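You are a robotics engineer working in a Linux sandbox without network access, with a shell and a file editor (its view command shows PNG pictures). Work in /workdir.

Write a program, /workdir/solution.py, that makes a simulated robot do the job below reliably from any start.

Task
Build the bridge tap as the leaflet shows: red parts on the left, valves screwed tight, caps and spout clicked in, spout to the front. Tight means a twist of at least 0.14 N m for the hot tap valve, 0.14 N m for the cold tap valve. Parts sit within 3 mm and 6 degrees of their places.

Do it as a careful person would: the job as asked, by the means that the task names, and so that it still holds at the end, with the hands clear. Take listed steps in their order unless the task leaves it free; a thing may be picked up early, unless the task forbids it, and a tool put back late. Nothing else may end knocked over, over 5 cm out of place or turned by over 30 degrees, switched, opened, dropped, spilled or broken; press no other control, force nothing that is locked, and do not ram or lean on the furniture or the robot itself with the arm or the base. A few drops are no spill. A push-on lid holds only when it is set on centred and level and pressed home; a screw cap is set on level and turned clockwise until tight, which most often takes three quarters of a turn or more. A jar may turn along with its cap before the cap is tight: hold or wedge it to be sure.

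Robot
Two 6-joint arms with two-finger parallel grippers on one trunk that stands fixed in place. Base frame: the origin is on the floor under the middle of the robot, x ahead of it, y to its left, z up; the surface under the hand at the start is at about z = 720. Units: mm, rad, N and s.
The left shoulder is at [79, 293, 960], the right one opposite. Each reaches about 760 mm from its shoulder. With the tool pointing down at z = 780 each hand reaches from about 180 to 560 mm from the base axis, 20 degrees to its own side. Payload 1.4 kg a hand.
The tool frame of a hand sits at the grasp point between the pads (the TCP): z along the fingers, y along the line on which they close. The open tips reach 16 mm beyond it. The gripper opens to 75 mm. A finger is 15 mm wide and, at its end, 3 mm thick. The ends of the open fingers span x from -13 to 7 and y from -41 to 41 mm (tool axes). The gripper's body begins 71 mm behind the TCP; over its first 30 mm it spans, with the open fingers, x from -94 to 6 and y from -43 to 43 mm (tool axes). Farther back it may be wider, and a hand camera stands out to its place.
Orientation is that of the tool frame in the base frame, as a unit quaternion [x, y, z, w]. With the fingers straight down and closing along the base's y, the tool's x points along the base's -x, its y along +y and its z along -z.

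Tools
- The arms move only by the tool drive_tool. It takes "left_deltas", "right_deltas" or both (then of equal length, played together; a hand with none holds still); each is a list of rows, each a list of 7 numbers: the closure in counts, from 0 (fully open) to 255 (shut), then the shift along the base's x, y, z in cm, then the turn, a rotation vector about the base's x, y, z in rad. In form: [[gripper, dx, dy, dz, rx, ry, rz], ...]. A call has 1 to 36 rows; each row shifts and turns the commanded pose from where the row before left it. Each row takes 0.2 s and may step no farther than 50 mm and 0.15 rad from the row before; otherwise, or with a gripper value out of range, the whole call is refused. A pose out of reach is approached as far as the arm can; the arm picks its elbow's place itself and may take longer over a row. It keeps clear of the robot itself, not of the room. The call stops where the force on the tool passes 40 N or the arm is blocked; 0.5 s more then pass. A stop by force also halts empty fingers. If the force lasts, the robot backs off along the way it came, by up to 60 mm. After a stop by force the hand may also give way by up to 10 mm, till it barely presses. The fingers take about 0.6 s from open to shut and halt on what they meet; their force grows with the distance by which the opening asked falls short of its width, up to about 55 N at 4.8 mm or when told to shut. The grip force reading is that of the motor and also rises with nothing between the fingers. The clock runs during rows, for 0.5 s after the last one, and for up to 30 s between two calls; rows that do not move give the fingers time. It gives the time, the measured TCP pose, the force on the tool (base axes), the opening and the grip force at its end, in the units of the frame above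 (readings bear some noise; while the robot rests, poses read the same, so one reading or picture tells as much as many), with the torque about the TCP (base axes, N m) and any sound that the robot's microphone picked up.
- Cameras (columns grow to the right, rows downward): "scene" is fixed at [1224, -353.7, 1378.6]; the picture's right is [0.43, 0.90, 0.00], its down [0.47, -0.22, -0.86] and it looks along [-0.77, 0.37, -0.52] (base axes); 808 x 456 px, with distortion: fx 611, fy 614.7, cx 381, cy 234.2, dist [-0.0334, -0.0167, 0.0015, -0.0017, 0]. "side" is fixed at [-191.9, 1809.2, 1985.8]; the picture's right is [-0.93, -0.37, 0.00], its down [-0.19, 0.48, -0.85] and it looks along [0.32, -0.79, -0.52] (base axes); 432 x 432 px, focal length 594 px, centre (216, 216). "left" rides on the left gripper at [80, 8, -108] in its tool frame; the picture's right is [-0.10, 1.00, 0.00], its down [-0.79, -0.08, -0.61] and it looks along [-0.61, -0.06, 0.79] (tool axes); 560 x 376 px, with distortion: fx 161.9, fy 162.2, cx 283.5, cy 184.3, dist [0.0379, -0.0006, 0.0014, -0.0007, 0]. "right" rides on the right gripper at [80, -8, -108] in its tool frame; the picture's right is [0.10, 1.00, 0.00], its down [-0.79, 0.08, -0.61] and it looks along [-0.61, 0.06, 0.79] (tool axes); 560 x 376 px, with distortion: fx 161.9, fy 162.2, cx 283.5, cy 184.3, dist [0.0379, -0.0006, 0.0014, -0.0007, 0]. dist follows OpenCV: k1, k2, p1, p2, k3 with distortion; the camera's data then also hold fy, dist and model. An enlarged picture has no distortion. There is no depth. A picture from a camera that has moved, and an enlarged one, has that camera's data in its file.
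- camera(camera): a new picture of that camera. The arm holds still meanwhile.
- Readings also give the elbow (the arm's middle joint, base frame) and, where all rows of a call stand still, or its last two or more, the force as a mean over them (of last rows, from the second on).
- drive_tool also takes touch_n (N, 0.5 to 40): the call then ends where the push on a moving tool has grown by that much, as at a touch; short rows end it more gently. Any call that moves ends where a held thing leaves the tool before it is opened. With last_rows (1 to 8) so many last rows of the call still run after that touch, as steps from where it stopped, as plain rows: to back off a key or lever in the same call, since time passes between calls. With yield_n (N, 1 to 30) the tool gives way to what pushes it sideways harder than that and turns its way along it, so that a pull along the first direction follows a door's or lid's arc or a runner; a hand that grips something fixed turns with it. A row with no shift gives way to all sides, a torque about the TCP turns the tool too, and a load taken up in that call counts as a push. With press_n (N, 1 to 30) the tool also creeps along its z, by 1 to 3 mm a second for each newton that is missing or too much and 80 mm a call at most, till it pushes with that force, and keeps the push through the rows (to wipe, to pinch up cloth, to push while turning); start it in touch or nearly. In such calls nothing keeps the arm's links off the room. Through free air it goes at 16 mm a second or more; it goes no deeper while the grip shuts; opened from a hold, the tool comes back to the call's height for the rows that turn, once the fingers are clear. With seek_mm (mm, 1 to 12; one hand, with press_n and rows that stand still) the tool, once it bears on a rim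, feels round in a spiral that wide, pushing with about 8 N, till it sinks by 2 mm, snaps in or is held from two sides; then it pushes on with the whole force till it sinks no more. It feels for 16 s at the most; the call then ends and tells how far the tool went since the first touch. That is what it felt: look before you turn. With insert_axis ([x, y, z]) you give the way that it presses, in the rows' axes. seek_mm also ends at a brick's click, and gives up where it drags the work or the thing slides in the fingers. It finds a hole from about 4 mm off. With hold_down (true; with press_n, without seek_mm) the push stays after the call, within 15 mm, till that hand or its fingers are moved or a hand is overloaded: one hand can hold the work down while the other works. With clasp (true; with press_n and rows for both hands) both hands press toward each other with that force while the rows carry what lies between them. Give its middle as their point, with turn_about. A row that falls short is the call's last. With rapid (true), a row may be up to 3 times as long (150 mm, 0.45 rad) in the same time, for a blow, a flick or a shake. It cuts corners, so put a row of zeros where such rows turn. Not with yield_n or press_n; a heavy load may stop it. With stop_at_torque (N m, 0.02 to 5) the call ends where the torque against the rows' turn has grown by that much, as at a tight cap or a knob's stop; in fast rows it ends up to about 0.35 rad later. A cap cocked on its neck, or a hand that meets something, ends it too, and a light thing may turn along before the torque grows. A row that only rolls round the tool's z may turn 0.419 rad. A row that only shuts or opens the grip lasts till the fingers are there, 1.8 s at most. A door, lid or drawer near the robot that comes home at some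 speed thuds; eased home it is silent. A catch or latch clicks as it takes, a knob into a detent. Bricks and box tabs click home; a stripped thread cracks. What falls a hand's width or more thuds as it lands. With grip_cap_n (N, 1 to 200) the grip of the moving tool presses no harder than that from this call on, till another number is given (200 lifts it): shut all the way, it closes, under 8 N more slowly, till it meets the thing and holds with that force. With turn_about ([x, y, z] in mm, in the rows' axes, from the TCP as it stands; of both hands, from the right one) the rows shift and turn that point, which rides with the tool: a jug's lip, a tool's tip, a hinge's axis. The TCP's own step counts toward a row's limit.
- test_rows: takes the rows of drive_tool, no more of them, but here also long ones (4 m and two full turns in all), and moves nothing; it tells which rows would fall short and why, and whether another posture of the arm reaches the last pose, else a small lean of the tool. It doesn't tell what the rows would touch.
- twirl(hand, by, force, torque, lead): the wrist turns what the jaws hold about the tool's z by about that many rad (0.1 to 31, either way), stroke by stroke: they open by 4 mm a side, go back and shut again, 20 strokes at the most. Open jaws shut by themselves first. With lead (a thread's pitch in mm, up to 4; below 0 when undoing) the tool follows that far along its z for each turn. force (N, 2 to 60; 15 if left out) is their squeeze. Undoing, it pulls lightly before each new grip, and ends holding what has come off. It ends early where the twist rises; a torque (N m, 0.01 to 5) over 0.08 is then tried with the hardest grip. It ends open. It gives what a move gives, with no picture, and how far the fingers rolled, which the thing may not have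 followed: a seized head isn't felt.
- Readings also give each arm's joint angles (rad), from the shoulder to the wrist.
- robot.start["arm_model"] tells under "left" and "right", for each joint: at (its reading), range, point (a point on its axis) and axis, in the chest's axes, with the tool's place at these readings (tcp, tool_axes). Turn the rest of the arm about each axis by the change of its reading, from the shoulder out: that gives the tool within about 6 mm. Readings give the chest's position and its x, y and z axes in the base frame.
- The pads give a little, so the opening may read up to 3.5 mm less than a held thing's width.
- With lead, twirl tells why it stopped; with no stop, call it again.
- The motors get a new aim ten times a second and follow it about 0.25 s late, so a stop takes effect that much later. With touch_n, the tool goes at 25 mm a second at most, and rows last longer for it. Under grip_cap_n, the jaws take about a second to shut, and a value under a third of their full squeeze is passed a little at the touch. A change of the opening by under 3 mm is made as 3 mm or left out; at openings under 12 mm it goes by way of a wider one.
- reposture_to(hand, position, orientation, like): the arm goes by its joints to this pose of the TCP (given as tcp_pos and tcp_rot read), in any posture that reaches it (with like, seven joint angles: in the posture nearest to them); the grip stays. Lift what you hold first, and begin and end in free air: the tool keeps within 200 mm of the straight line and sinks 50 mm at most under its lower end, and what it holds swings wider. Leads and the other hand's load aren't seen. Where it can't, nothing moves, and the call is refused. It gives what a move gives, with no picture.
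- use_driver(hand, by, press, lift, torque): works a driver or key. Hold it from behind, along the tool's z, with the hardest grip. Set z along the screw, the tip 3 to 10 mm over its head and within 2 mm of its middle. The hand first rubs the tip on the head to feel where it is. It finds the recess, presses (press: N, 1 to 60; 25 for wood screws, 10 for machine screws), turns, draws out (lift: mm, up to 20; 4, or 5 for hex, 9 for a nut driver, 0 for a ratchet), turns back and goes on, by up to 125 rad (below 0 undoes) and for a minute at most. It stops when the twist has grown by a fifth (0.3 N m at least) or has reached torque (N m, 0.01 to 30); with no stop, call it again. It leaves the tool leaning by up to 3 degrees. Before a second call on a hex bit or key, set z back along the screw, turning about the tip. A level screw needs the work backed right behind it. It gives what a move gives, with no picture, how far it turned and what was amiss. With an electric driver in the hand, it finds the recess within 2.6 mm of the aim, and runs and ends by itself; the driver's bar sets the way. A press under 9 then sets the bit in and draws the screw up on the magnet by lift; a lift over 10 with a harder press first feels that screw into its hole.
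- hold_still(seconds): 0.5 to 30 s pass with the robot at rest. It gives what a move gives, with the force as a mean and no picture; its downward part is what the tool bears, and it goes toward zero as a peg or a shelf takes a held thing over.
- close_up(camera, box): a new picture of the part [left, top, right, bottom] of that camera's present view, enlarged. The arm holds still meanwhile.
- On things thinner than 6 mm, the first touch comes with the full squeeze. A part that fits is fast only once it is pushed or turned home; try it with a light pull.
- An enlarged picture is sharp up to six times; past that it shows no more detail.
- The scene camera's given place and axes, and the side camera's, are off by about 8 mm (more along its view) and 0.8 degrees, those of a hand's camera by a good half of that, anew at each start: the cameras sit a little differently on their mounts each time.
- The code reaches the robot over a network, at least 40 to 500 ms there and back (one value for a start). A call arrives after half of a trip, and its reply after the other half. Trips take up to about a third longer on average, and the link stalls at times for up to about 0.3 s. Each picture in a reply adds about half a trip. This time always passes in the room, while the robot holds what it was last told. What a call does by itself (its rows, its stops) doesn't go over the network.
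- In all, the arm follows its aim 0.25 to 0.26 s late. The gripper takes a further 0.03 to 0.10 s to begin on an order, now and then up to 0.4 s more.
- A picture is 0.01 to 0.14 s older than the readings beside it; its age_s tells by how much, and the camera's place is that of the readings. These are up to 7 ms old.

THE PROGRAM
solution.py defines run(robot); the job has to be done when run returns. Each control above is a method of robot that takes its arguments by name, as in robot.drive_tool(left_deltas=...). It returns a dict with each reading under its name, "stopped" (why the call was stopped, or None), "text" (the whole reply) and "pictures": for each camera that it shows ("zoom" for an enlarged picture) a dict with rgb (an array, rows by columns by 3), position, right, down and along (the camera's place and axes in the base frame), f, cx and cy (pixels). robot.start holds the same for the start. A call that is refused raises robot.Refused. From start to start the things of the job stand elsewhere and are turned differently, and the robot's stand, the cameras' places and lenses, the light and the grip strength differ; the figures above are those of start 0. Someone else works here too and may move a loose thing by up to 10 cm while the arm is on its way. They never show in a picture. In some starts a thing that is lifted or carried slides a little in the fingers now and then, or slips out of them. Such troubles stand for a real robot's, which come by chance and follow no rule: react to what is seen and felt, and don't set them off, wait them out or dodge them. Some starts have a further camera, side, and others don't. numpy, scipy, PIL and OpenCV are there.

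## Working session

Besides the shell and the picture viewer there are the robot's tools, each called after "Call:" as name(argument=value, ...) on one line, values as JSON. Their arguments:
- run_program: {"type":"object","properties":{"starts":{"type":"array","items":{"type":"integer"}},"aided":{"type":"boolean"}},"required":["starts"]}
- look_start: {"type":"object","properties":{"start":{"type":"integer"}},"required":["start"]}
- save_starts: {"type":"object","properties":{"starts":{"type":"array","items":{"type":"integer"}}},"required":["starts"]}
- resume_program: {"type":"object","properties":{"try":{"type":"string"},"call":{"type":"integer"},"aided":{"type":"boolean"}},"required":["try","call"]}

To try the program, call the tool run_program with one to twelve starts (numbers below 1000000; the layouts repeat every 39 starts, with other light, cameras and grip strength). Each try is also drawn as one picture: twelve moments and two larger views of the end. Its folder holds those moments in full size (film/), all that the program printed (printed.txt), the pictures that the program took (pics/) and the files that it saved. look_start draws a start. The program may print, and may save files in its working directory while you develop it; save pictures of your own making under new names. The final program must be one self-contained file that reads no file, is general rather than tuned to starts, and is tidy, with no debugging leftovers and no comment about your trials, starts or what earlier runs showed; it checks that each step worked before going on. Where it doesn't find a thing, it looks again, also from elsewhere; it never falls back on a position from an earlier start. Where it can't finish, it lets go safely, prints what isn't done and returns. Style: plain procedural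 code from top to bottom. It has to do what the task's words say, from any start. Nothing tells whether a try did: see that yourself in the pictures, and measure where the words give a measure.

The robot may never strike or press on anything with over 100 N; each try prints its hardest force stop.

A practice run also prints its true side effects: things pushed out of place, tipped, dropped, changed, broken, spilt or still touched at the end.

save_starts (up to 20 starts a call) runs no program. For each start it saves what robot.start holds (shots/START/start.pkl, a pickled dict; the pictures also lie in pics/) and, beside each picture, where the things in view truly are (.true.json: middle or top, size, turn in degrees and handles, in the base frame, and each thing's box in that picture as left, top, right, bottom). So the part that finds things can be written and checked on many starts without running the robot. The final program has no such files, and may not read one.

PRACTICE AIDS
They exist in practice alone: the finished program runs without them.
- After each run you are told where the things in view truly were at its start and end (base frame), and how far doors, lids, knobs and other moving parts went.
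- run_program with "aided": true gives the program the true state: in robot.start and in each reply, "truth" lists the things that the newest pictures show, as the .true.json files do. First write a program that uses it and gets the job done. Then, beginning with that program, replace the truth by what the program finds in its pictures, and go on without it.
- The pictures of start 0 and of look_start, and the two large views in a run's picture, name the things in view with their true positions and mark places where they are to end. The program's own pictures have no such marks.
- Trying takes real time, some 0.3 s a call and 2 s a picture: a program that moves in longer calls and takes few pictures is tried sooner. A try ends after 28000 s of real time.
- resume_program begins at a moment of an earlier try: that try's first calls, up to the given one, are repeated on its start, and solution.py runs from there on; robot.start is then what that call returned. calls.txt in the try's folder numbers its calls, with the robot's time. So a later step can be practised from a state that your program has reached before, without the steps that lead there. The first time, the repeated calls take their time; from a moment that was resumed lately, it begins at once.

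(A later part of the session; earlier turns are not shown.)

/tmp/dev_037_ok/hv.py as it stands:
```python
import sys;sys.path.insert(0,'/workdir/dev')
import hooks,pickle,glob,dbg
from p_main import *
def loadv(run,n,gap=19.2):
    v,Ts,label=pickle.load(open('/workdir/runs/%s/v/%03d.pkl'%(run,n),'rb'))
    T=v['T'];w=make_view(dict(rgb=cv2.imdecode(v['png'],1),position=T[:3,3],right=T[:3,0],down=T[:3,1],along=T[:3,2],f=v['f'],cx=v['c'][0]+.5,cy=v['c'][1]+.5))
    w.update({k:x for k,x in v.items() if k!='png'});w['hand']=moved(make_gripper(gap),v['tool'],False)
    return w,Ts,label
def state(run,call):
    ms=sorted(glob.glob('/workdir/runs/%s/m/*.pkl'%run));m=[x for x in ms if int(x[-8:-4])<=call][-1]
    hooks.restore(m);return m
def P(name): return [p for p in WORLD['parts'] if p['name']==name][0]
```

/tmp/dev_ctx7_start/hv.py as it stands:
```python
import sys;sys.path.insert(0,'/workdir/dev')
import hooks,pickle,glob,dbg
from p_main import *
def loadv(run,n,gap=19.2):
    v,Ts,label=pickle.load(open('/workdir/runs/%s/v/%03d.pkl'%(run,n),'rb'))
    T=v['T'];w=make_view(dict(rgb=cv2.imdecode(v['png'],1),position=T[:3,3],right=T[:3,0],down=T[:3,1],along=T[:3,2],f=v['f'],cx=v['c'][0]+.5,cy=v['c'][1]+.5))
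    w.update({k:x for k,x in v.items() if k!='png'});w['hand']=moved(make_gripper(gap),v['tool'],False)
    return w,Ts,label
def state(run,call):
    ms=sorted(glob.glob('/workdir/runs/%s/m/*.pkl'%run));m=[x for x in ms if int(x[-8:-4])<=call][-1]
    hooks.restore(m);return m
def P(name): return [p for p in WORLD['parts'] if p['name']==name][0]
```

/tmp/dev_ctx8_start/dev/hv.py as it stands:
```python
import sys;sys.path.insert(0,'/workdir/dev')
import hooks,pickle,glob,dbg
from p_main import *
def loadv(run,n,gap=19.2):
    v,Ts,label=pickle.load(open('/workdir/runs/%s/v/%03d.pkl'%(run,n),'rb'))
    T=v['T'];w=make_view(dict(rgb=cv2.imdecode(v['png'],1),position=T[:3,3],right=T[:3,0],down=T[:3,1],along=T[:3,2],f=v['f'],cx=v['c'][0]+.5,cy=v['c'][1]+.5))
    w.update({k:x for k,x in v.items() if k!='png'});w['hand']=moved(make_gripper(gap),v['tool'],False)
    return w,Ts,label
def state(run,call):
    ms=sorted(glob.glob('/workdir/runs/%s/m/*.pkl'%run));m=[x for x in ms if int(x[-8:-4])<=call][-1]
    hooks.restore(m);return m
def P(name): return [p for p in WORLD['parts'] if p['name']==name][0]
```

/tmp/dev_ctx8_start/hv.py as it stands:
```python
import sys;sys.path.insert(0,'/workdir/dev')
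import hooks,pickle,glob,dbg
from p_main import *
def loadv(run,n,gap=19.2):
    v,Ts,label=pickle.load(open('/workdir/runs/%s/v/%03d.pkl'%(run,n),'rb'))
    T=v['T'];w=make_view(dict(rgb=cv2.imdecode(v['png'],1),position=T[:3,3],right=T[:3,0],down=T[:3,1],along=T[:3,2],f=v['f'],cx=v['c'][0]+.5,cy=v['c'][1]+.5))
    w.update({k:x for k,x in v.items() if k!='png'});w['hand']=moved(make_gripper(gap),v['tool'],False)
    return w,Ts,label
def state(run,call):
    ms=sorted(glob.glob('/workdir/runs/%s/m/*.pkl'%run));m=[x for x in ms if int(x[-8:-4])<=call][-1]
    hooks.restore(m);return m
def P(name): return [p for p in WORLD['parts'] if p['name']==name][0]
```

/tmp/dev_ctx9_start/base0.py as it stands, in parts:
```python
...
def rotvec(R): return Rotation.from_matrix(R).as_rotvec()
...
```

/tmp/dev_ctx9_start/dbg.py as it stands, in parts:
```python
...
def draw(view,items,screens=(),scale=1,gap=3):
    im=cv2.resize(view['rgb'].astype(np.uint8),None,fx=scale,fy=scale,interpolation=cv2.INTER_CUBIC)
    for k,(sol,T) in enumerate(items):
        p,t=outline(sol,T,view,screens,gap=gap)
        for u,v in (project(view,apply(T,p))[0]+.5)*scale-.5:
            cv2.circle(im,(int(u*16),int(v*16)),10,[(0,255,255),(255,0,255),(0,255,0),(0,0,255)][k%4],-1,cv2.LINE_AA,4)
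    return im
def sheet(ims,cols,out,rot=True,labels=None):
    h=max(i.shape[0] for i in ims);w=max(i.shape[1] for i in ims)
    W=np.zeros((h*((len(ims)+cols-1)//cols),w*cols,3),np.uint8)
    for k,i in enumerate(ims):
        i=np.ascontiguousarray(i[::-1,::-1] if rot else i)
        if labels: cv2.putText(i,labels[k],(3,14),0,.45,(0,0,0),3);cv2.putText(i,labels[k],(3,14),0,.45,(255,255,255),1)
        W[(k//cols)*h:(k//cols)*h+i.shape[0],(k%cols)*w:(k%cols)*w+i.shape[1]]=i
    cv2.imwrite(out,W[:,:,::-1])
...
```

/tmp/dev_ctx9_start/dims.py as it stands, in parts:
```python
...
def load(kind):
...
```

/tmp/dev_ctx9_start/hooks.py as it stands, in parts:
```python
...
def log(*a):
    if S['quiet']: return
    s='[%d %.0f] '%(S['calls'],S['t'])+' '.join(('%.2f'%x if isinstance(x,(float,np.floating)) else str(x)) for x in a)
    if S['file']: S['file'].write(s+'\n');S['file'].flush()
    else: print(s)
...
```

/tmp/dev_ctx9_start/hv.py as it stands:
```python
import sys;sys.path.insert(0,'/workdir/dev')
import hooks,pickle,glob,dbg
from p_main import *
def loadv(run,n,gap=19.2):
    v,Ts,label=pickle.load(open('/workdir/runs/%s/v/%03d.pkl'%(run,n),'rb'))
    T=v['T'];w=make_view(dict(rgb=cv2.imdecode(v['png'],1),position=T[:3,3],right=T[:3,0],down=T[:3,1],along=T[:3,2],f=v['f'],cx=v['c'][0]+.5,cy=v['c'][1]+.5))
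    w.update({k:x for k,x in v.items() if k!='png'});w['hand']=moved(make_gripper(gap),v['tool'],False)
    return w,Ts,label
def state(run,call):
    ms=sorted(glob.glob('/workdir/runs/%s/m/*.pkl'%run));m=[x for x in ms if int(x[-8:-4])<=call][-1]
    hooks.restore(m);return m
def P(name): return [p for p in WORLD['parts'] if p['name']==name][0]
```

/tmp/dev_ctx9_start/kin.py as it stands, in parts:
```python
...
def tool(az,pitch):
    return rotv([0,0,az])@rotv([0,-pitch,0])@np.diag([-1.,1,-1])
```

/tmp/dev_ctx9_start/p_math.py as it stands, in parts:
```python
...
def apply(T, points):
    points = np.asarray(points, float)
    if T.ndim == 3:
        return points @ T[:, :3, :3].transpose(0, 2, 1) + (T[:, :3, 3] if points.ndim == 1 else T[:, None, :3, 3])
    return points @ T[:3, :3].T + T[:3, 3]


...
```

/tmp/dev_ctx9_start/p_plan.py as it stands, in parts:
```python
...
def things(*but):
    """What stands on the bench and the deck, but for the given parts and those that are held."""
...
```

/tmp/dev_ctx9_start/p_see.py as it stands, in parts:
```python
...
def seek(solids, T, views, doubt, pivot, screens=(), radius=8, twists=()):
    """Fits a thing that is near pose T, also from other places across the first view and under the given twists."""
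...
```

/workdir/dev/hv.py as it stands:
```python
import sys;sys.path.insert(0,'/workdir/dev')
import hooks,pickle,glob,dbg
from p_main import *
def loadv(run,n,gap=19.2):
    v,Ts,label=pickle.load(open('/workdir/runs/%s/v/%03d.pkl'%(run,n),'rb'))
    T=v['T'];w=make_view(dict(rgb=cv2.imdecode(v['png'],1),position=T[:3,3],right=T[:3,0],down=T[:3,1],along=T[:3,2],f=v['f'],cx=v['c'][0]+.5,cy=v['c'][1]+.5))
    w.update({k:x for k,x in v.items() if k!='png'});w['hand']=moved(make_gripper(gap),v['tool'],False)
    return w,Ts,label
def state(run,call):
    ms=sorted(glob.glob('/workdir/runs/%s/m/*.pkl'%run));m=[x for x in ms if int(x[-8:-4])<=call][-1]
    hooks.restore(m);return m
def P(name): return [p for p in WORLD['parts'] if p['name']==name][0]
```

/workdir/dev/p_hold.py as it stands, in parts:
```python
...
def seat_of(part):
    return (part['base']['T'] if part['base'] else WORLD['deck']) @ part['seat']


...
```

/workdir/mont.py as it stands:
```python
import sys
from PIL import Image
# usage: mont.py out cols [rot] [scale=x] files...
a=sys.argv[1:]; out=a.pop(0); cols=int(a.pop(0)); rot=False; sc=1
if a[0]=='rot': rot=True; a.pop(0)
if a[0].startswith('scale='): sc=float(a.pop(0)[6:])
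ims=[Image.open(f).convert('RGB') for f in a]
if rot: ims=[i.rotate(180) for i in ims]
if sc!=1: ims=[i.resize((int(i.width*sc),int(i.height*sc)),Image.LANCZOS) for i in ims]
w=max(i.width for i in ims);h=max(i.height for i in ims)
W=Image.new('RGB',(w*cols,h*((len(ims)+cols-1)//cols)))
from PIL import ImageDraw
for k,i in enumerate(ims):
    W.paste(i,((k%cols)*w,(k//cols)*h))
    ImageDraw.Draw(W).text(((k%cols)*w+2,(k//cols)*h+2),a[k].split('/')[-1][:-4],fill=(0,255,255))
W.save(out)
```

```bash
cd /workdir; cat > /tmp/a2.py <<'E'
from hv import *
import re
for s in (22,28,34,38,8,24,50,33,37,26,31):
    run='041_start%d'%s
    L=open('/workdir/runs/%s/log.txt'%run).read().split('\n')
    i=max(k for k,l in enumerate(L) if 'MARK lined spout' in l)
    call=int(L[i][1:].split()[0]);state(run,call)
    arm=ARMS['left'];sp=P('spout');T0=tool(arm);q0=arm['q']
    print('==',s,'q',q0.round(2),'tool z',T0[:3,2].round(2),'y',T0[:3,1].round(2),'pad in part',apply(inv(arm['held']),PAD).round(0))
    for l in L[i:]:
        if 'MARK end' in l: break
        m=re.search(r'#(\d+) (seat|roll) ',l)
        if 'press' in l or 'heard' in l: print('   ',l[:70])
        if m and m.group(2)=='seat':
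            v=pickle.load(open('/workdir/runs/%s/v/%03d.pkl'%(run,int(m.group(1))),'rb'))[0]
            print('   hand turn',np.degrees(rotvec(v['tool'][:3,:3]@T0[:3,:3].T)).round(1),'dq',np.degrees(v['q']-q0).round(1),'dp',(v['tool']-T0)[:3,3].round(1),l.split('at')[-1])
E
./py /tmp/a2.py
```

```text
== 22 q [-0.21  0.5   0.42 -2.37 -0.87 -0.1 ] tool z [ 0.49 -0.86 -0.13] y [ 0.87  0.5  -0.02] pad in part [-1.  1. 76.]
   hand turn [ 0.2  1.3 -0. ] dq [ 0.1  1.4  0.1 -0.3 -0.1  0.1] dp [ -0.5   0.5 -11.5]  [-0.7 -0.1 20.6]
    [625 1260] press 3 3 1
   hand turn [0.9 2.7 0.8] dq [ 0.1  2.8  0.5 -0.3  0.8 -0.3] dp [ -0.6   3.  -27.1]  [-3.   4.4  2.3]
   hand turn [0.9 2.7 0.8] dq [ 0.2  3.3  0.6 -0.8  0.7 -0.3] dp [ -0.5   3.  -30.2]  [-2.7  4.3  1.9]
    [631 1270] press 2.39 10 0.00
   hand turn [0.8 2.3 0.6] dq [ 0.1  3.2  0.8 -1.4  0.5 -0.3] dp [ -1.1   2.5 -28.9]  [-2.8  4.   1.6]
    [634 1273] press 2.21 16 0.00
   hand turn [0.7 2.  0.4] dq [ 0.2  3.3  0.9 -1.8  0.3 -0.4] dp [ -1.1   2.9 -29. ]  [-2.7  3.9  1.6]
    [637 1278] press 2.20 22 0.00
    [638 1283] REPLY ['heard: snap']  []
   hand turn [1.  1.2 0.2] dq [ 0.2  3.4  1.2 -2.4  0.2 -1.1] dp [ -1.1   3.2 -30.2]  [-1.6  3.1  0.1]
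== 28 q [-0.41  0.7   0.1  -2.16 -0.67 -0.1 ] tool z [ 0.45 -0.89 -0.12] y [ 0.89  0.45 -0.  ] pad in part [ 0. -1. 78.]
   hand turn [ 0.5  1.1 -0.1] dq [-0.   1.3 -0.2  0.1 -0.1 -0. ] dp [ -0.3  -0.5 -12.6]  [-0.6  0.1 21. ]
    [606 1264] press 3 3 1
   hand turn [ 0.1  0.8 -0.5] dq [ 0.1  1.6  0.1 -1.1 -0.6  0.2] dp [ -0.7  -0.5 -12.9]  [-0.3  0.2 20.5]
    [609 1270] press 3 5 2
   hand turn [ 0.7  2.  -0.3] dq [ 0.   3.3  0.7 -2.1 -0.4  0.2] dp [ -2.1   0.3 -31.2]  [-2.   3.2  1.4]
   hand turn [ 0.8  2.1 -0.3] dq [ 0.   3.4  0.5 -1.8 -0.4  0.1] dp [ -1.8  -0.  -32.2]  [-2.1  3.2  1.4]
    [615 1280] press 2.06 10 0.00
   hand turn [ 0.6  1.8 -0.4] dq [ 0.1  3.6  0.6 -2.5 -0.5  0.2] dp [ -1.2   0.5 -31.9]  [-1.5  2.6  1.3]
    [618 1284] press 2.06 16 0.00
   hand turn [-0.1  0.7 -0.4] dq [ 0.2  3.9  1.5 -5.1 -0.7  0.4] dp [ -1.4   1.1 -32.3]  [-0.6  1.5  1.1]
    [621 1288] press 2.02 22 0.00
   hand turn [-0.8  0.2 -0.4] dq [ 0.3  4.4  1.6 -6.8 -0.8  0.9] dp [ -0.6   0.8 -32.8]  [ 0.3 -0.   1.1]
    [624 1294] press 2.06 28 0.00
    [625 1299] REPLY ['heard: snap', 'stopped in row 12 (left hand): the a
   hand turn [-0.7 -1.8  0.3] dq [ -0.1   3.6   4.7 -10.2   0.4  -0.1] dp [ -5.9   2.9 -33.9]  [-0.6  1.7 -0.2]
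== 34 q [-0.33  0.59  0.29 -2.33 -0.73 -0.08] tool z [ 0.47 -0.88 -0.1 ] y [ 0.88  0.47 -0.01] pad in part [ 1. -1. 80.]
   hand turn [0.5 1.6 0. ] dq [-0.   1.7  0.1 -0.2  0.   0. ] dp [ -0.5  -0.1 -16.3]  [-0.8  0.9 14.5]
   hand turn [0.4 0.4 0.1] dq [-0.3  3.8  1.5 -4.5  0.4 -0.3] dp [ -1.7  -1.1 -30.7]  [-0.3  0.9  1.3]
    [630 1276] press 2.21 10 0.00
   hand turn [ 0.1 -0.  -0.4] dq [-0.1  4.   1.4 -5.3 -0.3 -0.2] dp [ -1.4  -1.  -29.6]  [0.  0.6 1.3]
    [633 1280] press 2.22 16 0.00
   hand turn [-0.  -0.1 -0.7] dq [ 0.   4.1  1.3 -5.5 -0.7 -0.2] dp [ -1.3  -0.6 -29.5]  [0.  0.4 1.3]
    [636 1284] press 2.24 22 0.00
   hand turn [-0.3 -0.6 -1. ] dq [ 0.1  4.4  1.5 -6.4 -1.1 -0.1] dp [ -1.9  -1.  -29.5]  [ 0.2 -0.1  1.3]
    [639 1289] press 2.28 28 0.00
    [640 1293] REPLY ['heard: snap', 'stopped in row 13 (left hand): the a
   hand turn [-0.  -1.3 -0.6] dq [ 0.   3.9  2.9 -7.6 -0.6 -0.7] dp [ -4.8   0.9 -30.7]  [-0.5  0.8  0. ]
== 38 q [-0.51  0.73  0.01 -2.15 -0.58 -0.08] tool z [ 0.48 -0.86 -0.14] y [ 0.87  0.49 -0.01] pad in part [ 0. -1. 78.]
   hand turn [0.6 1.  0. ] dq [ 0.1  1.2 -0.1  0.1 -0.  -0.1] dp [  0.3   0.6 -12.4]  [-0.6  0.5 19.3]
   hand turn [0.4 0.5 0.4] dq [-0.2  3.3  1.5 -4.2  0.6 -0. ] dp [ -1.   -0.3 -30.8]  [-0.2  0.8  1.6]
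    [649 1448] press 2.45 10 0.00
   hand turn [-0.1 -0.2  0.3] dq [-0.1  3.3  2.1 -5.6  0.4 -0. ] dp [ -1.    0.5 -29.6]  [0.  0.7 1.5]
    [652 1452] press 2.43 16 0.00
   hand turn [-0.3 -0.5  0.2] dq [ 0.1  3.4  2.3 -6.3  0.2  0.1] dp [ -0.5   1.5 -29.9]  [0.2 0.5 1.5]
    [655 1457] press 2.42 22 0.00
    [656 1463] REPLY ['heard: snap']  []
   hand turn [-0.7 -0.6  0.4] dq [ 0.1  3.6  2.7 -7.5  0.2  0.5] dp [ -0.5   1.9 -31. ]  [0.2 0.4 0.2]
== 8 q [-0.34  0.58  0.28 -2.29 -0.72 -0.1 ] tool z [ 0.47 -0.87 -0.14] y [ 0.88  0.47 -0.01] pad in part [ 1. -2. 77.]
   hand turn [ 0.3  1.  -0. ] dq [-0.   1.1 -0.  -0.1 -0.   0.1] dp [-0.3 -0.2 -9.8]  [-0.2  0.5 21.4]
    [760 1616] press 3 3 1
   hand turn [1.  2.3 0.6] dq [ 0.   2.4  0.5 -0.4  0.6 -0.1] dp [ -0.8   1.9 -25.1]  [-2.6  4.3  4.3]
   hand turn [1.  2.6 0.5] dq [ 0.   2.9  0.6 -0.7  0.5 -0.1] dp [ -1.4   2.  -29.1]  [-2.9  4.2  1.8]
    [766 1626] press 2.45 10 0.00
   hand turn [1.  2.2 0.3] dq [-0.   2.9  0.5 -0.9  0.4 -0.3] dp [ -1.2   0.9 -28.5]  [-2.8  3.8  1.6]
    [769 1630] press 2.28 16 0.00
   hand turn [ 0.8  1.7 -0.2] dq [ 0.   3.2  0.7 -1.8 -0.2 -0.4] dp [ -1.6   0.5 -28.8]  [-2.6  3.8  1.4]
    [772 1635] press 2.12 22 0.00
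    [773 1641] REPLY ['heard: snap']  []
   hand turn [ 0.8  1.2 -0.2] dq [ 0.2  3.3  1.1 -2.6 -0.3 -0.7] dp [ -1.7   1.9 -29.9]  [-2.7  4.2  0.1]
== 24 q [-0.22  0.53  0.38 -2.33 -0.85 -0.09] tool z [ 0.49 -0.86 -0.12] y [0.87 0.5  0.  ] pad in part [ 1. -2. 78.]
   hand turn [ 0.2  1.1 -0.1] dq [ 0.   1.2  0.1 -0.1 -0.1 -0. ] dp [ -0.9   0.  -10.7]  [-0.3  0.3 19.6]
   hand turn [-0.3  0.3  0. ] dq [ 0.1  4.1  2.1 -6.3 -0.1  0.5] dp [ -2.5   0.6 -29.7]  [-1.   1.8  1.5]
    [670 1610] press 2.32 10 0.00
   hand turn [-0.4  0.1  0.1] dq [ 0.1  4.   2.1 -6.4 -0.1  0.5] dp [ -1.9   1.  -28.5]  [-0.7  1.8  1.5]
    [673 1614] press 2.32 16 0.00
   hand turn [-0.4 -0.1 -0. ] dq [ 0.2  4.1  2.1 -6.8 -0.3  0.5] dp [ -1.8   1.4 -28.5]  [-0.5  1.7  1.5]
    [676 1620] press 2.32 22 0.00
    [677 1626] REPLY ['heard: snap']  []
   hand turn [-0.6  0.1  0. ] dq [ 0.2  4.3  2.2 -7.  -0.3  0.8] dp [ -2.2   1.3 -29.6]  [-1.3  2.7  0.1]
== 50 q [-0.1   0.58 -0.01 -1.41 -1.05 -0.69] tool z [ 0.28 -0.9  -0.33] y [ 0.95  0.31 -0.02] pad in part [-1.  5. 77.]
   hand turn [0.1 1.  0. ] dq [ 0.   1.2  0.1 -0.3 -0.   0. ] dp [ -0.    0.3 -10.5]  [ 0.5  0.2 20.2]
   hand turn [-0.4 -0.4 -1.6] dq [ 0.3  2.9  2.2 -3.7 -1.6 -2. ] dp [ -1.8   0.3 -28.1]  [0.4 0.2 2.8]
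    [674 1312] press 3.80 10 0.00
   hand turn [-0.6 -0.8 -1.6] dq [ 0.4  2.8  2.7 -4.6 -1.8 -2. ] dp [ -2.    0.7 -28.9]  [ 0.5 -0.1  1. ]
    [677 1316] press 2.04 16 0.00
    [678 1320] REPLY ['heard: snap']  []
   hand turn [-0.8 -1.  -1.7] dq [ 0.3  2.9  3.2 -5.6 -1.9 -1.8] dp [ -2.2  -0.3 -30.2]  [ 0.5 -0.5  0.3]
    [680 1321] REPLY ['heard: pop']  []
    [681 1322] REPLY ['heard: snap']  []
== 33 q [-0.21  0.6  -0.12 -1.34 -0.99 -0.69] tool z [ 0.23 -0.9  -0.38] y [ 0.97  0.25 -0.  ] pad in part [-1.  4. 82.]
   hand turn [0.3 1.4 0. ] dq [ 0.   1.4  0.1 -0.   0.  -0. ] dp [ -0.4   0.2 -12.8]  [-1.1 -0.3 20.2]
    [696 1359] press 3 3 1
   hand turn [1.1 1.5 0.1] dq [-0.1  2.5  0.6 -0.7  0.7 -0.8] dp [  0.6   0.8 -25.6]  [-1.   0.9  5.6]
   hand turn [1.2 2.  0.1] dq [-0.1  3.3  0.6 -1.1  0.7 -0.8] dp [  0.7   0.6 -32.1]  [-0.7  0.   1.3]
    [702 1367] press 2.29 10 0.00
   hand turn [ 1.1  1.8 -0.2] dq [-0.2  3.3  0.6 -1.1  0.5 -0.9] dp [  0.6  -0.4 -31. ]  [-0.6 -0.3  1.3]
    [705 1371] press 2.31 16 0.00
   hand turn [ 1.   1.6 -0.4] dq [-0.2  3.3  0.6 -1.3  0.3 -1. ] dp [  0.4  -0.9 -31.1]  [-0.3 -0.5  1.3]
    [708 1375] press 2.44 22 0.00
    [709 1379] REPLY ['heard: snap']  []
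   hand turn [ 1.   1.3 -0.4] dq [-0.1  3.3  0.8 -1.6  0.3 -1.3] dp [  0.8  -0.4 -32. ]  [ 0.1 -0.  -0. ]
== 37 q [-0.42  0.9  -0.4  -1.84 -0.9  -0.24] tool z [ 0.24 -0.95 -0.21] y [ 0.97  0.25 -0.01] pad in part [-1.  3. 75.]
   hand turn [ 0.6  1.2 -0. ] dq [-0.   1.4  0.1 -0.2  0.  -0. ] dp [ -0.4   0.  -15.9]  [-0.5 -0.4 20.4]
    [773 1544] press 3 3 1
   hand turn [ 0.7  1.1 -0.1] dq [-0.1  2.3  1.4 -2.3 -0.  -0.2] dp [ -1.4  -0.2 -27.9]  [-0.4  0.1  6.3]
   hand turn [ 0.7  1.3 -0. ] dq [-0.   2.7  1.3 -2.4  0.  -0.1] dp [ -0.6   0.3 -31. ]  [-0.1 -2.2  5.4]
    [779 1552] press 6.73 10 1.20
   hand turn [ 0.   0.3 -0.2] dq [ 0.1  2.7  2.8 -5.3 -0.3  0. ] dp [ -0.9   0.6 -33.9]  [ 0.6 -1.6  1.1]
    [782 1559] press 2.35 16 0.00
   hand turn [-0.6 -0.6 -0.6] dq [-0.   2.7  3.9 -7.5 -0.7  0.1] dp [ -2.4  -0.5 -34.3]  [ 1.2 -2.4  1.3]
    [785 1563] press 2.56 22 0.00
    [786 1568] REPLY ['heard: snap']  []
   hand turn [-1.  -1.5 -0.8] dq [-0.1  2.7  4.7 -9.1 -0.8 -0.1] dp [ -3.   -1.1 -35.1]  [ 2.  -5.4  0.1]
== 26 q [-0.25  1.03 -0.67 -1.56 -1.   -0.38] tool z [ 0.25 -0.94 -0.22] y [ 0.97  0.26 -0.01] pad in part [-1.  3. 76.]
   hand turn [ 0.2  0.7 -0.1] dq [-0.   1.   0.2 -0.4 -0.  -0.1] dp [ -0.1  -0.1 -11.1]  [-0.2 -0.5 20.7]
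    [731 1526] press 3 3 1
   hand turn [1.  1.3 0.7] dq [-0.1  2.1  1.1 -1.3  1.  -0.4] dp [  0.9   0.4 -27.4]  [-0.   1.   1.3]
   hand turn [1.  1.5 0.6] dq [-0.2  2.3  1.3 -1.6  0.9 -0.4] dp [  0.5  -0.1 -30.2]  [ 0.3 -3.   0.5]
    [737 1535] press 2.08 10 0.00
   hand turn [ 0.5  0.9 -0.1] dq [-0.1  2.2  1.7 -2.5  0.1 -0.4] dp [ -0.3  -0.7 -28.8]  [0.4 1.  1.1]
    [740 1538] press 1.90 16 0.00
   hand turn [ 0.3  0.5 -0.5] dq [-0.   2.2  2.  -3.  -0.3 -0.6] dp [ -0.8  -0.3 -28.7]  [0.4 1.2 1.2]
    [743 1543] press 1.94 22 0.00
    [744 1549] REPLY ['heard: snap']  []
   hand turn [ 0.1  0.2 -0.7] dq [ 0.   2.2  2.3 -3.7 -0.6 -0.8] dp [ -1.1  -0.3 -30. ]  [ 0.5 -0.3 -0.3]
== 31 q [-0.37  1.04 -0.94 -0.8  -1.08 -0.86] tool z [-0.04 -0.94 -0.35] y [ 1.   -0.04 -0.02] pad in part [ 0. -0. 91.]
   hand turn [ 0.5  1.5 -0. ] dq [ 0.   1.7 -0.1 -0.1 -0.1 -0. ] dp [  0.4  -0.1 -16.3]  [-0.7  0.2 19.8]
   hand turn [-0.9  0.2  1. ] dq [  0.3  -3.5  15.6 -14.6  -0.2   2.6] dp [ -1.3   2.4 -34.9]  [ 0.3 -0.1  1.5]
    [689 1515] press 2.50 10 0.00
   hand turn [-1.4  0.1  0.8] dq [  0.4  -3.5  15.6 -14.7  -0.7   2.6] dp [ -1.3   2.5 -33.3]  [ 0.7 -0.7  3. ]
    [692 1519] press 4.21 16 0.00
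   hand turn [-1.9  0.2  0.5] dq [  0.5  -3.5  16.1 -15.6  -1.3   2.8] dp [ -1.7   2.4 -34.2]  [ 0.6 -0.9  2.3]
    [695 1524] press 3.62 22 0.00
    [696 1529] REPLY ['heard: snap']  []
   hand turn [-2.4 -0.3  0.3] dq [  0.4  -3.5  16.9 -17.3  -1.7   3.1] dp [ -1.1   1.  -35.8]  [ 1.  -4.8  0.3]
```

```bash
cd /workdir; F=""; for s in 22 24 28 50 33 31; do n=$(grep " roll " runs/041_start$s/log.txt | tail -1 | sed 's/.*#\([0-9]*\) .*/\1/'); F="$F runs/041_start$s/v/$n.jpg"; done; python3 mont.py /tmp/m.png 2 $F
```

```text
(no output)
```

View /tmp/m.png

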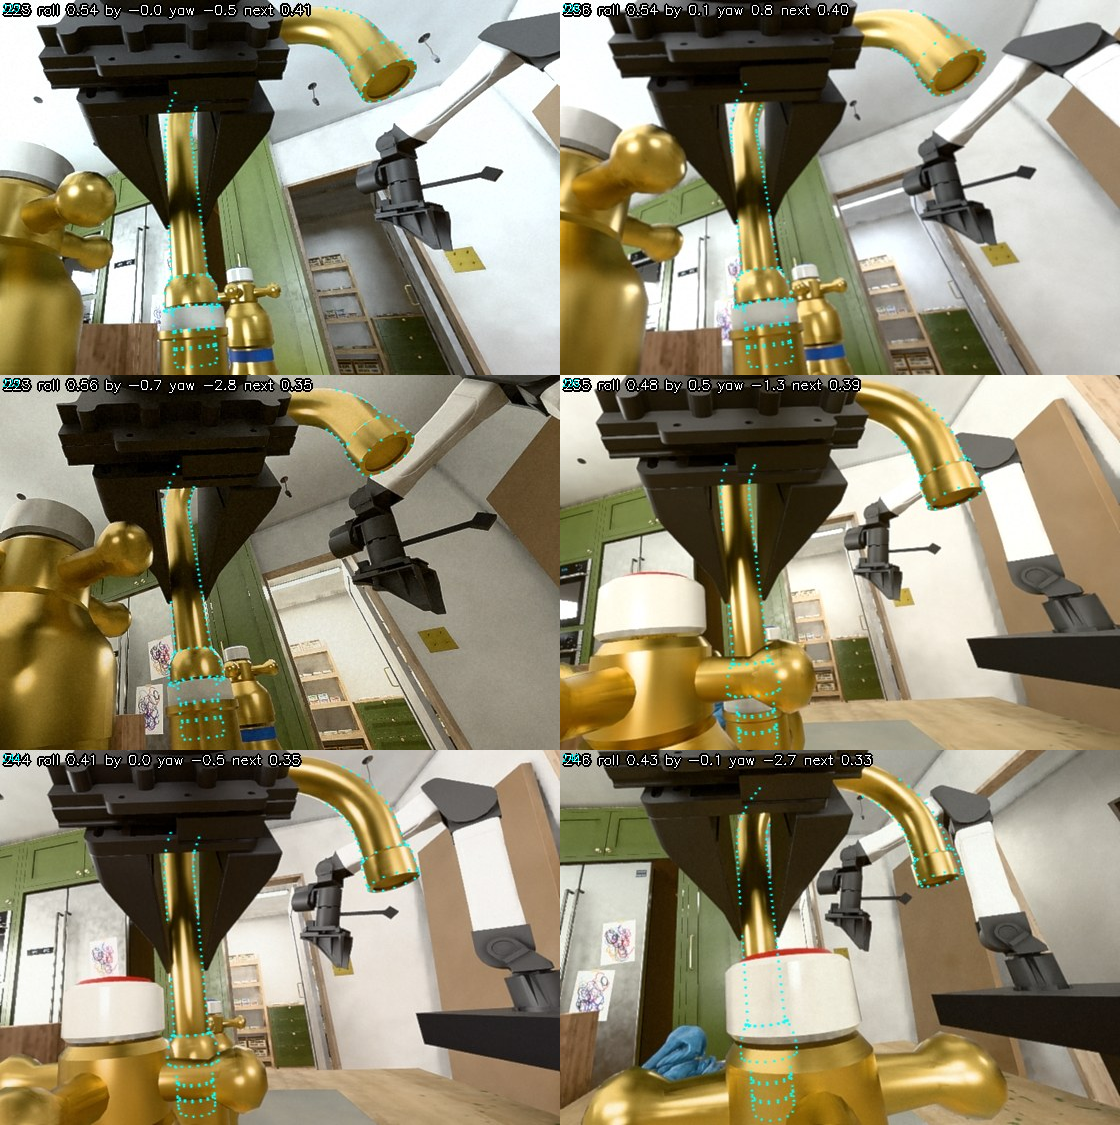

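```bash
cd /workdir; ls shots | wc -l; ls shots/0 shots/0/pics 2>/dev/null| head -20; ls runs/041_start8/film | head -30; python3 mont.py /tmp/m.png 3 $(for s in 0 1 2 3 4 5 6 7 8 9 10 11; do ls shots/$s/pics/*scene.png shots/$s/*scene.png 2>/dev/null | head -1; done)
```

```text
39
shots/0:
pics
start.pkl

shots/0/pics:
000_left.json
000_left.png
000_left.true.json
000_right.json
000_right.png
000_right.true.json
000_scene.json
000_scene.png
000_scene.true.json
000_side.json
000_side.png
000_side.true.json
00_0s.png
01_38s.png
02_98s.png
03_160s.png
04_252s.png
05_397s.png
06_553s.png
07_854s.png
08_1006s.png
09_1177s.png
10_1453s.png
11_1682s.png
```

View /tmp/m.png

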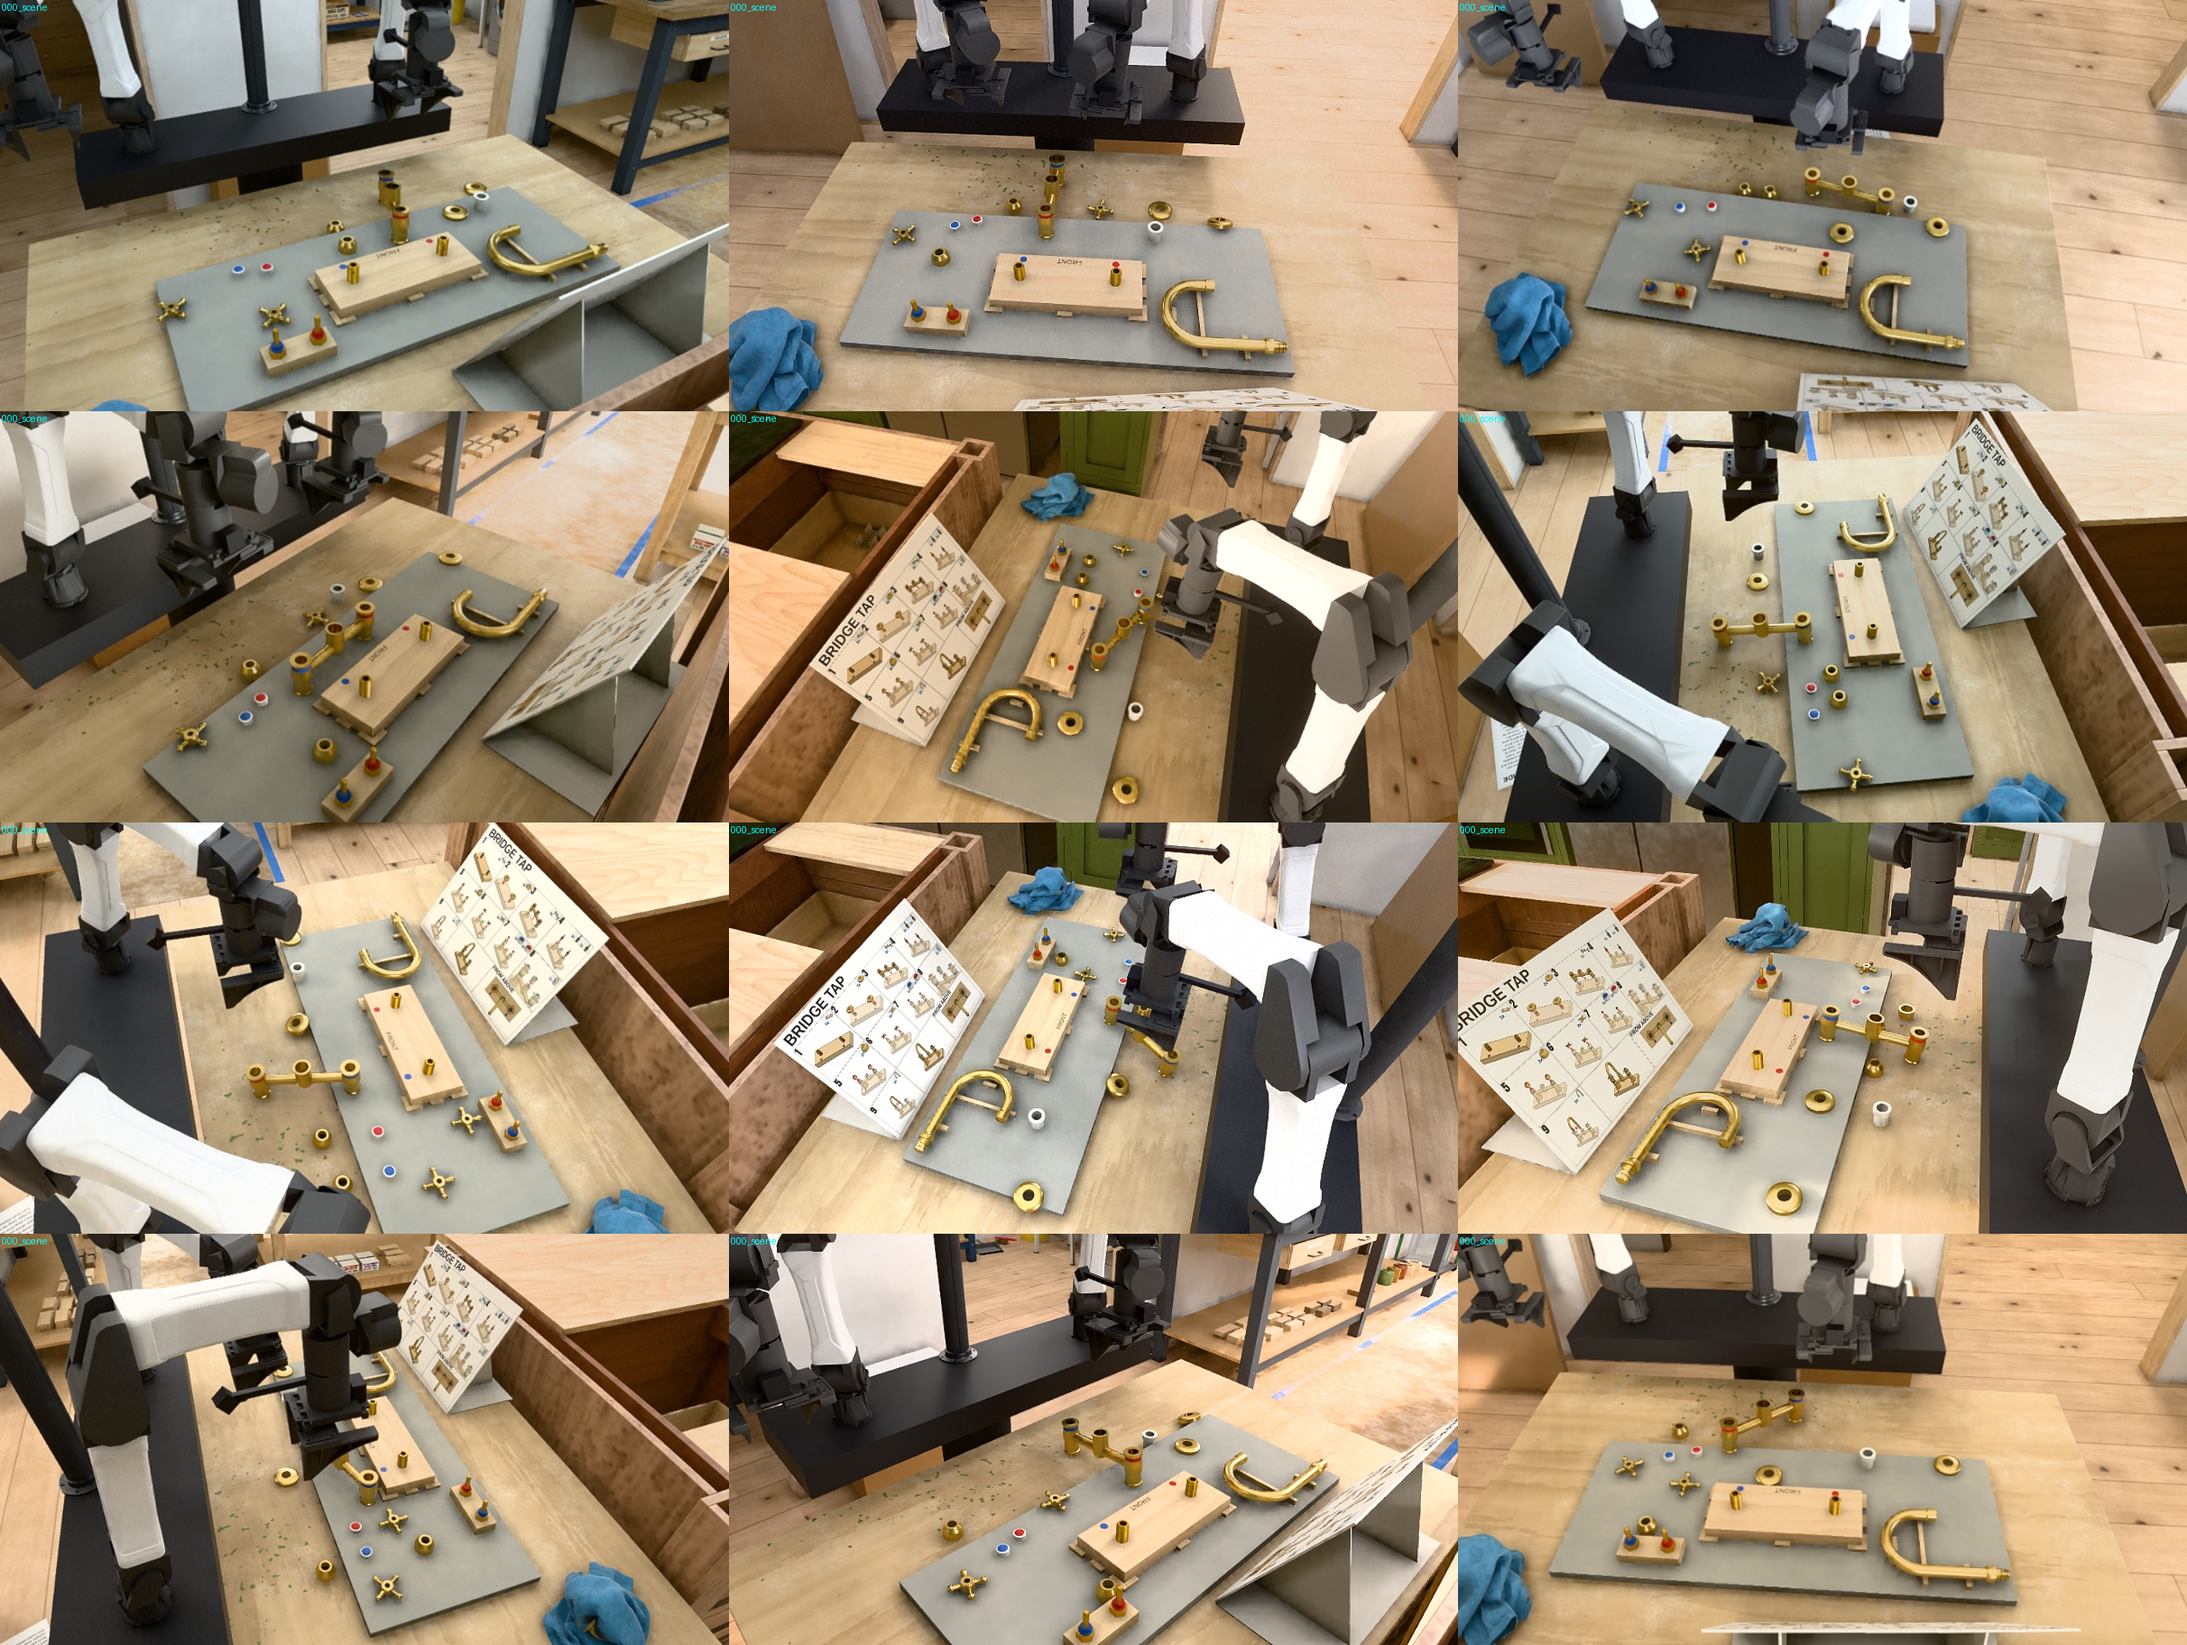

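```bash
cd /workdir; cat > /tmp/a3.py <<'E'
from hv import *
import re
ims=[];labs=[]
truth={50:2,22:-2,28:-3,33:1,34:-3,38:-2,37:1,26:0,31:0,8:-3,24:-2}
for s in truth:
    run='041_start%d'%s
    L=open('/workdir/runs/%s/log.txt'%run).read().split('\n')
    i=max(k for k,l in enumerate(L) if 'MARK end' in l)
    call=int(L[i][1:].split()[0]);state(run,call)
    sp=P('spout');kind=sp['kind'];seat=seat_of(sp)
    l=[l for l in L[i:] if ' seated ' in l][0]
    n=int(re.search(r'#(\d+)',l).group(1))
    v,Ts,label=loadv(run,n,75)
    scr=v['hand']+things(sp)
    T,share=seek(kind['solids'],seat,[v],[3,3,3,.03,.03,.1],np.zeros(3),scr,10,[Z*a for a in(-.07,.07)])
    T,share,sp_=fit(kind['solids'],T,[v],[3,3,3,.03,.03,.1],np.zeros(3),scr,4)
    print(s,truth[s],label[-9:],'free',np.degrees(rotvec((inv(seat)@T)[:3,:3])).round(1),(T-seat)[:3,3].round(1),round(share,2),np.degrees(sp_[3:]).round(2),'eye',(v['T']-seat)[:3,3].round())
    ims.append(dbg.draw(v,[(kind['solids'],T)],scr,gap=6));labs.append(str(s))
dbg.sheet(ims[:6],3,'/tmp/m.png',labels=labs)
E
./py /tmp/a3.py
```

```text
50 2 2 yaw 1.9 free [-0.7 -0.1  2.1] [ 3.7 -0.5 -2.6] 0.57 [0.18 0.19 0.13] eye [-179.  145.  236.]
22 -2  yaw -1.8 free [-0.4 -0.2 -1.7] [ 2.9 -3.  -0.3] 0.59 [0.14 0.11 0.15] eye [-196.  158.  166.]
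28 -3  yaw -3.1 free [-0.1  0.3 -3.2] [ 0.5 -0.6 -2.2] 0.5 [0.15 0.16 0.12] eye [-198.  163.  188.]
33 1 8 yaw 1.0 free [-0.5  0.   1.1] [ 4.4 -1.7 -1.8] 0.62 [0.16 0.11 0.17] eye [-194.  165.  169.]
34 -3  yaw -2.5 free [-0.2  0.1 -2.7] [ 2.7 -1.4 -2. ] 0.56 [0.16 0.15 0.12] eye [-186.  154.  209.]
38 -2  yaw -1.9 free [-0.2 -0.  -1.8] [ 4.8  0.4 -1. ] 0.54 [0.09 0.12 0.08] eye [-267.   68.  164.]
37 1 8 yaw 1.2 free [-0.5 -0.1  1.5] [ 2.4 -2.5 -1.1] 0.49 [0.15 0.13 0.14] eye [-194.  160.  187.]
26 0  yaw -0.2 free [-0.4 -0.1  0.1] [ 5.9  0.3 -1.2] 0.47 [0.09 0.13 0.1 ] eye [-248.   85.  177.]
31 0 0 yaw 0.3 free [-0.6 -0.   0.5] [ 2.3 -1.4 -2.7] 0.59 [0.16 0.15 0.13] eye [-185.  150.  211.]
8 -3  yaw -3.0 free [-0.3  0.2 -3. ] [ 2.8 -0.9 -1.6] 0.59 [0.13 0.13 0.12] eye [-202.  156.  189.]
24 -2  yaw -1.4 free [-0.6 -0.1 -1.5] [ 4.8 -2.5 -1.8] 0.55 [0.14 0.12 0.13] eye [-187.  159.  189.]
```

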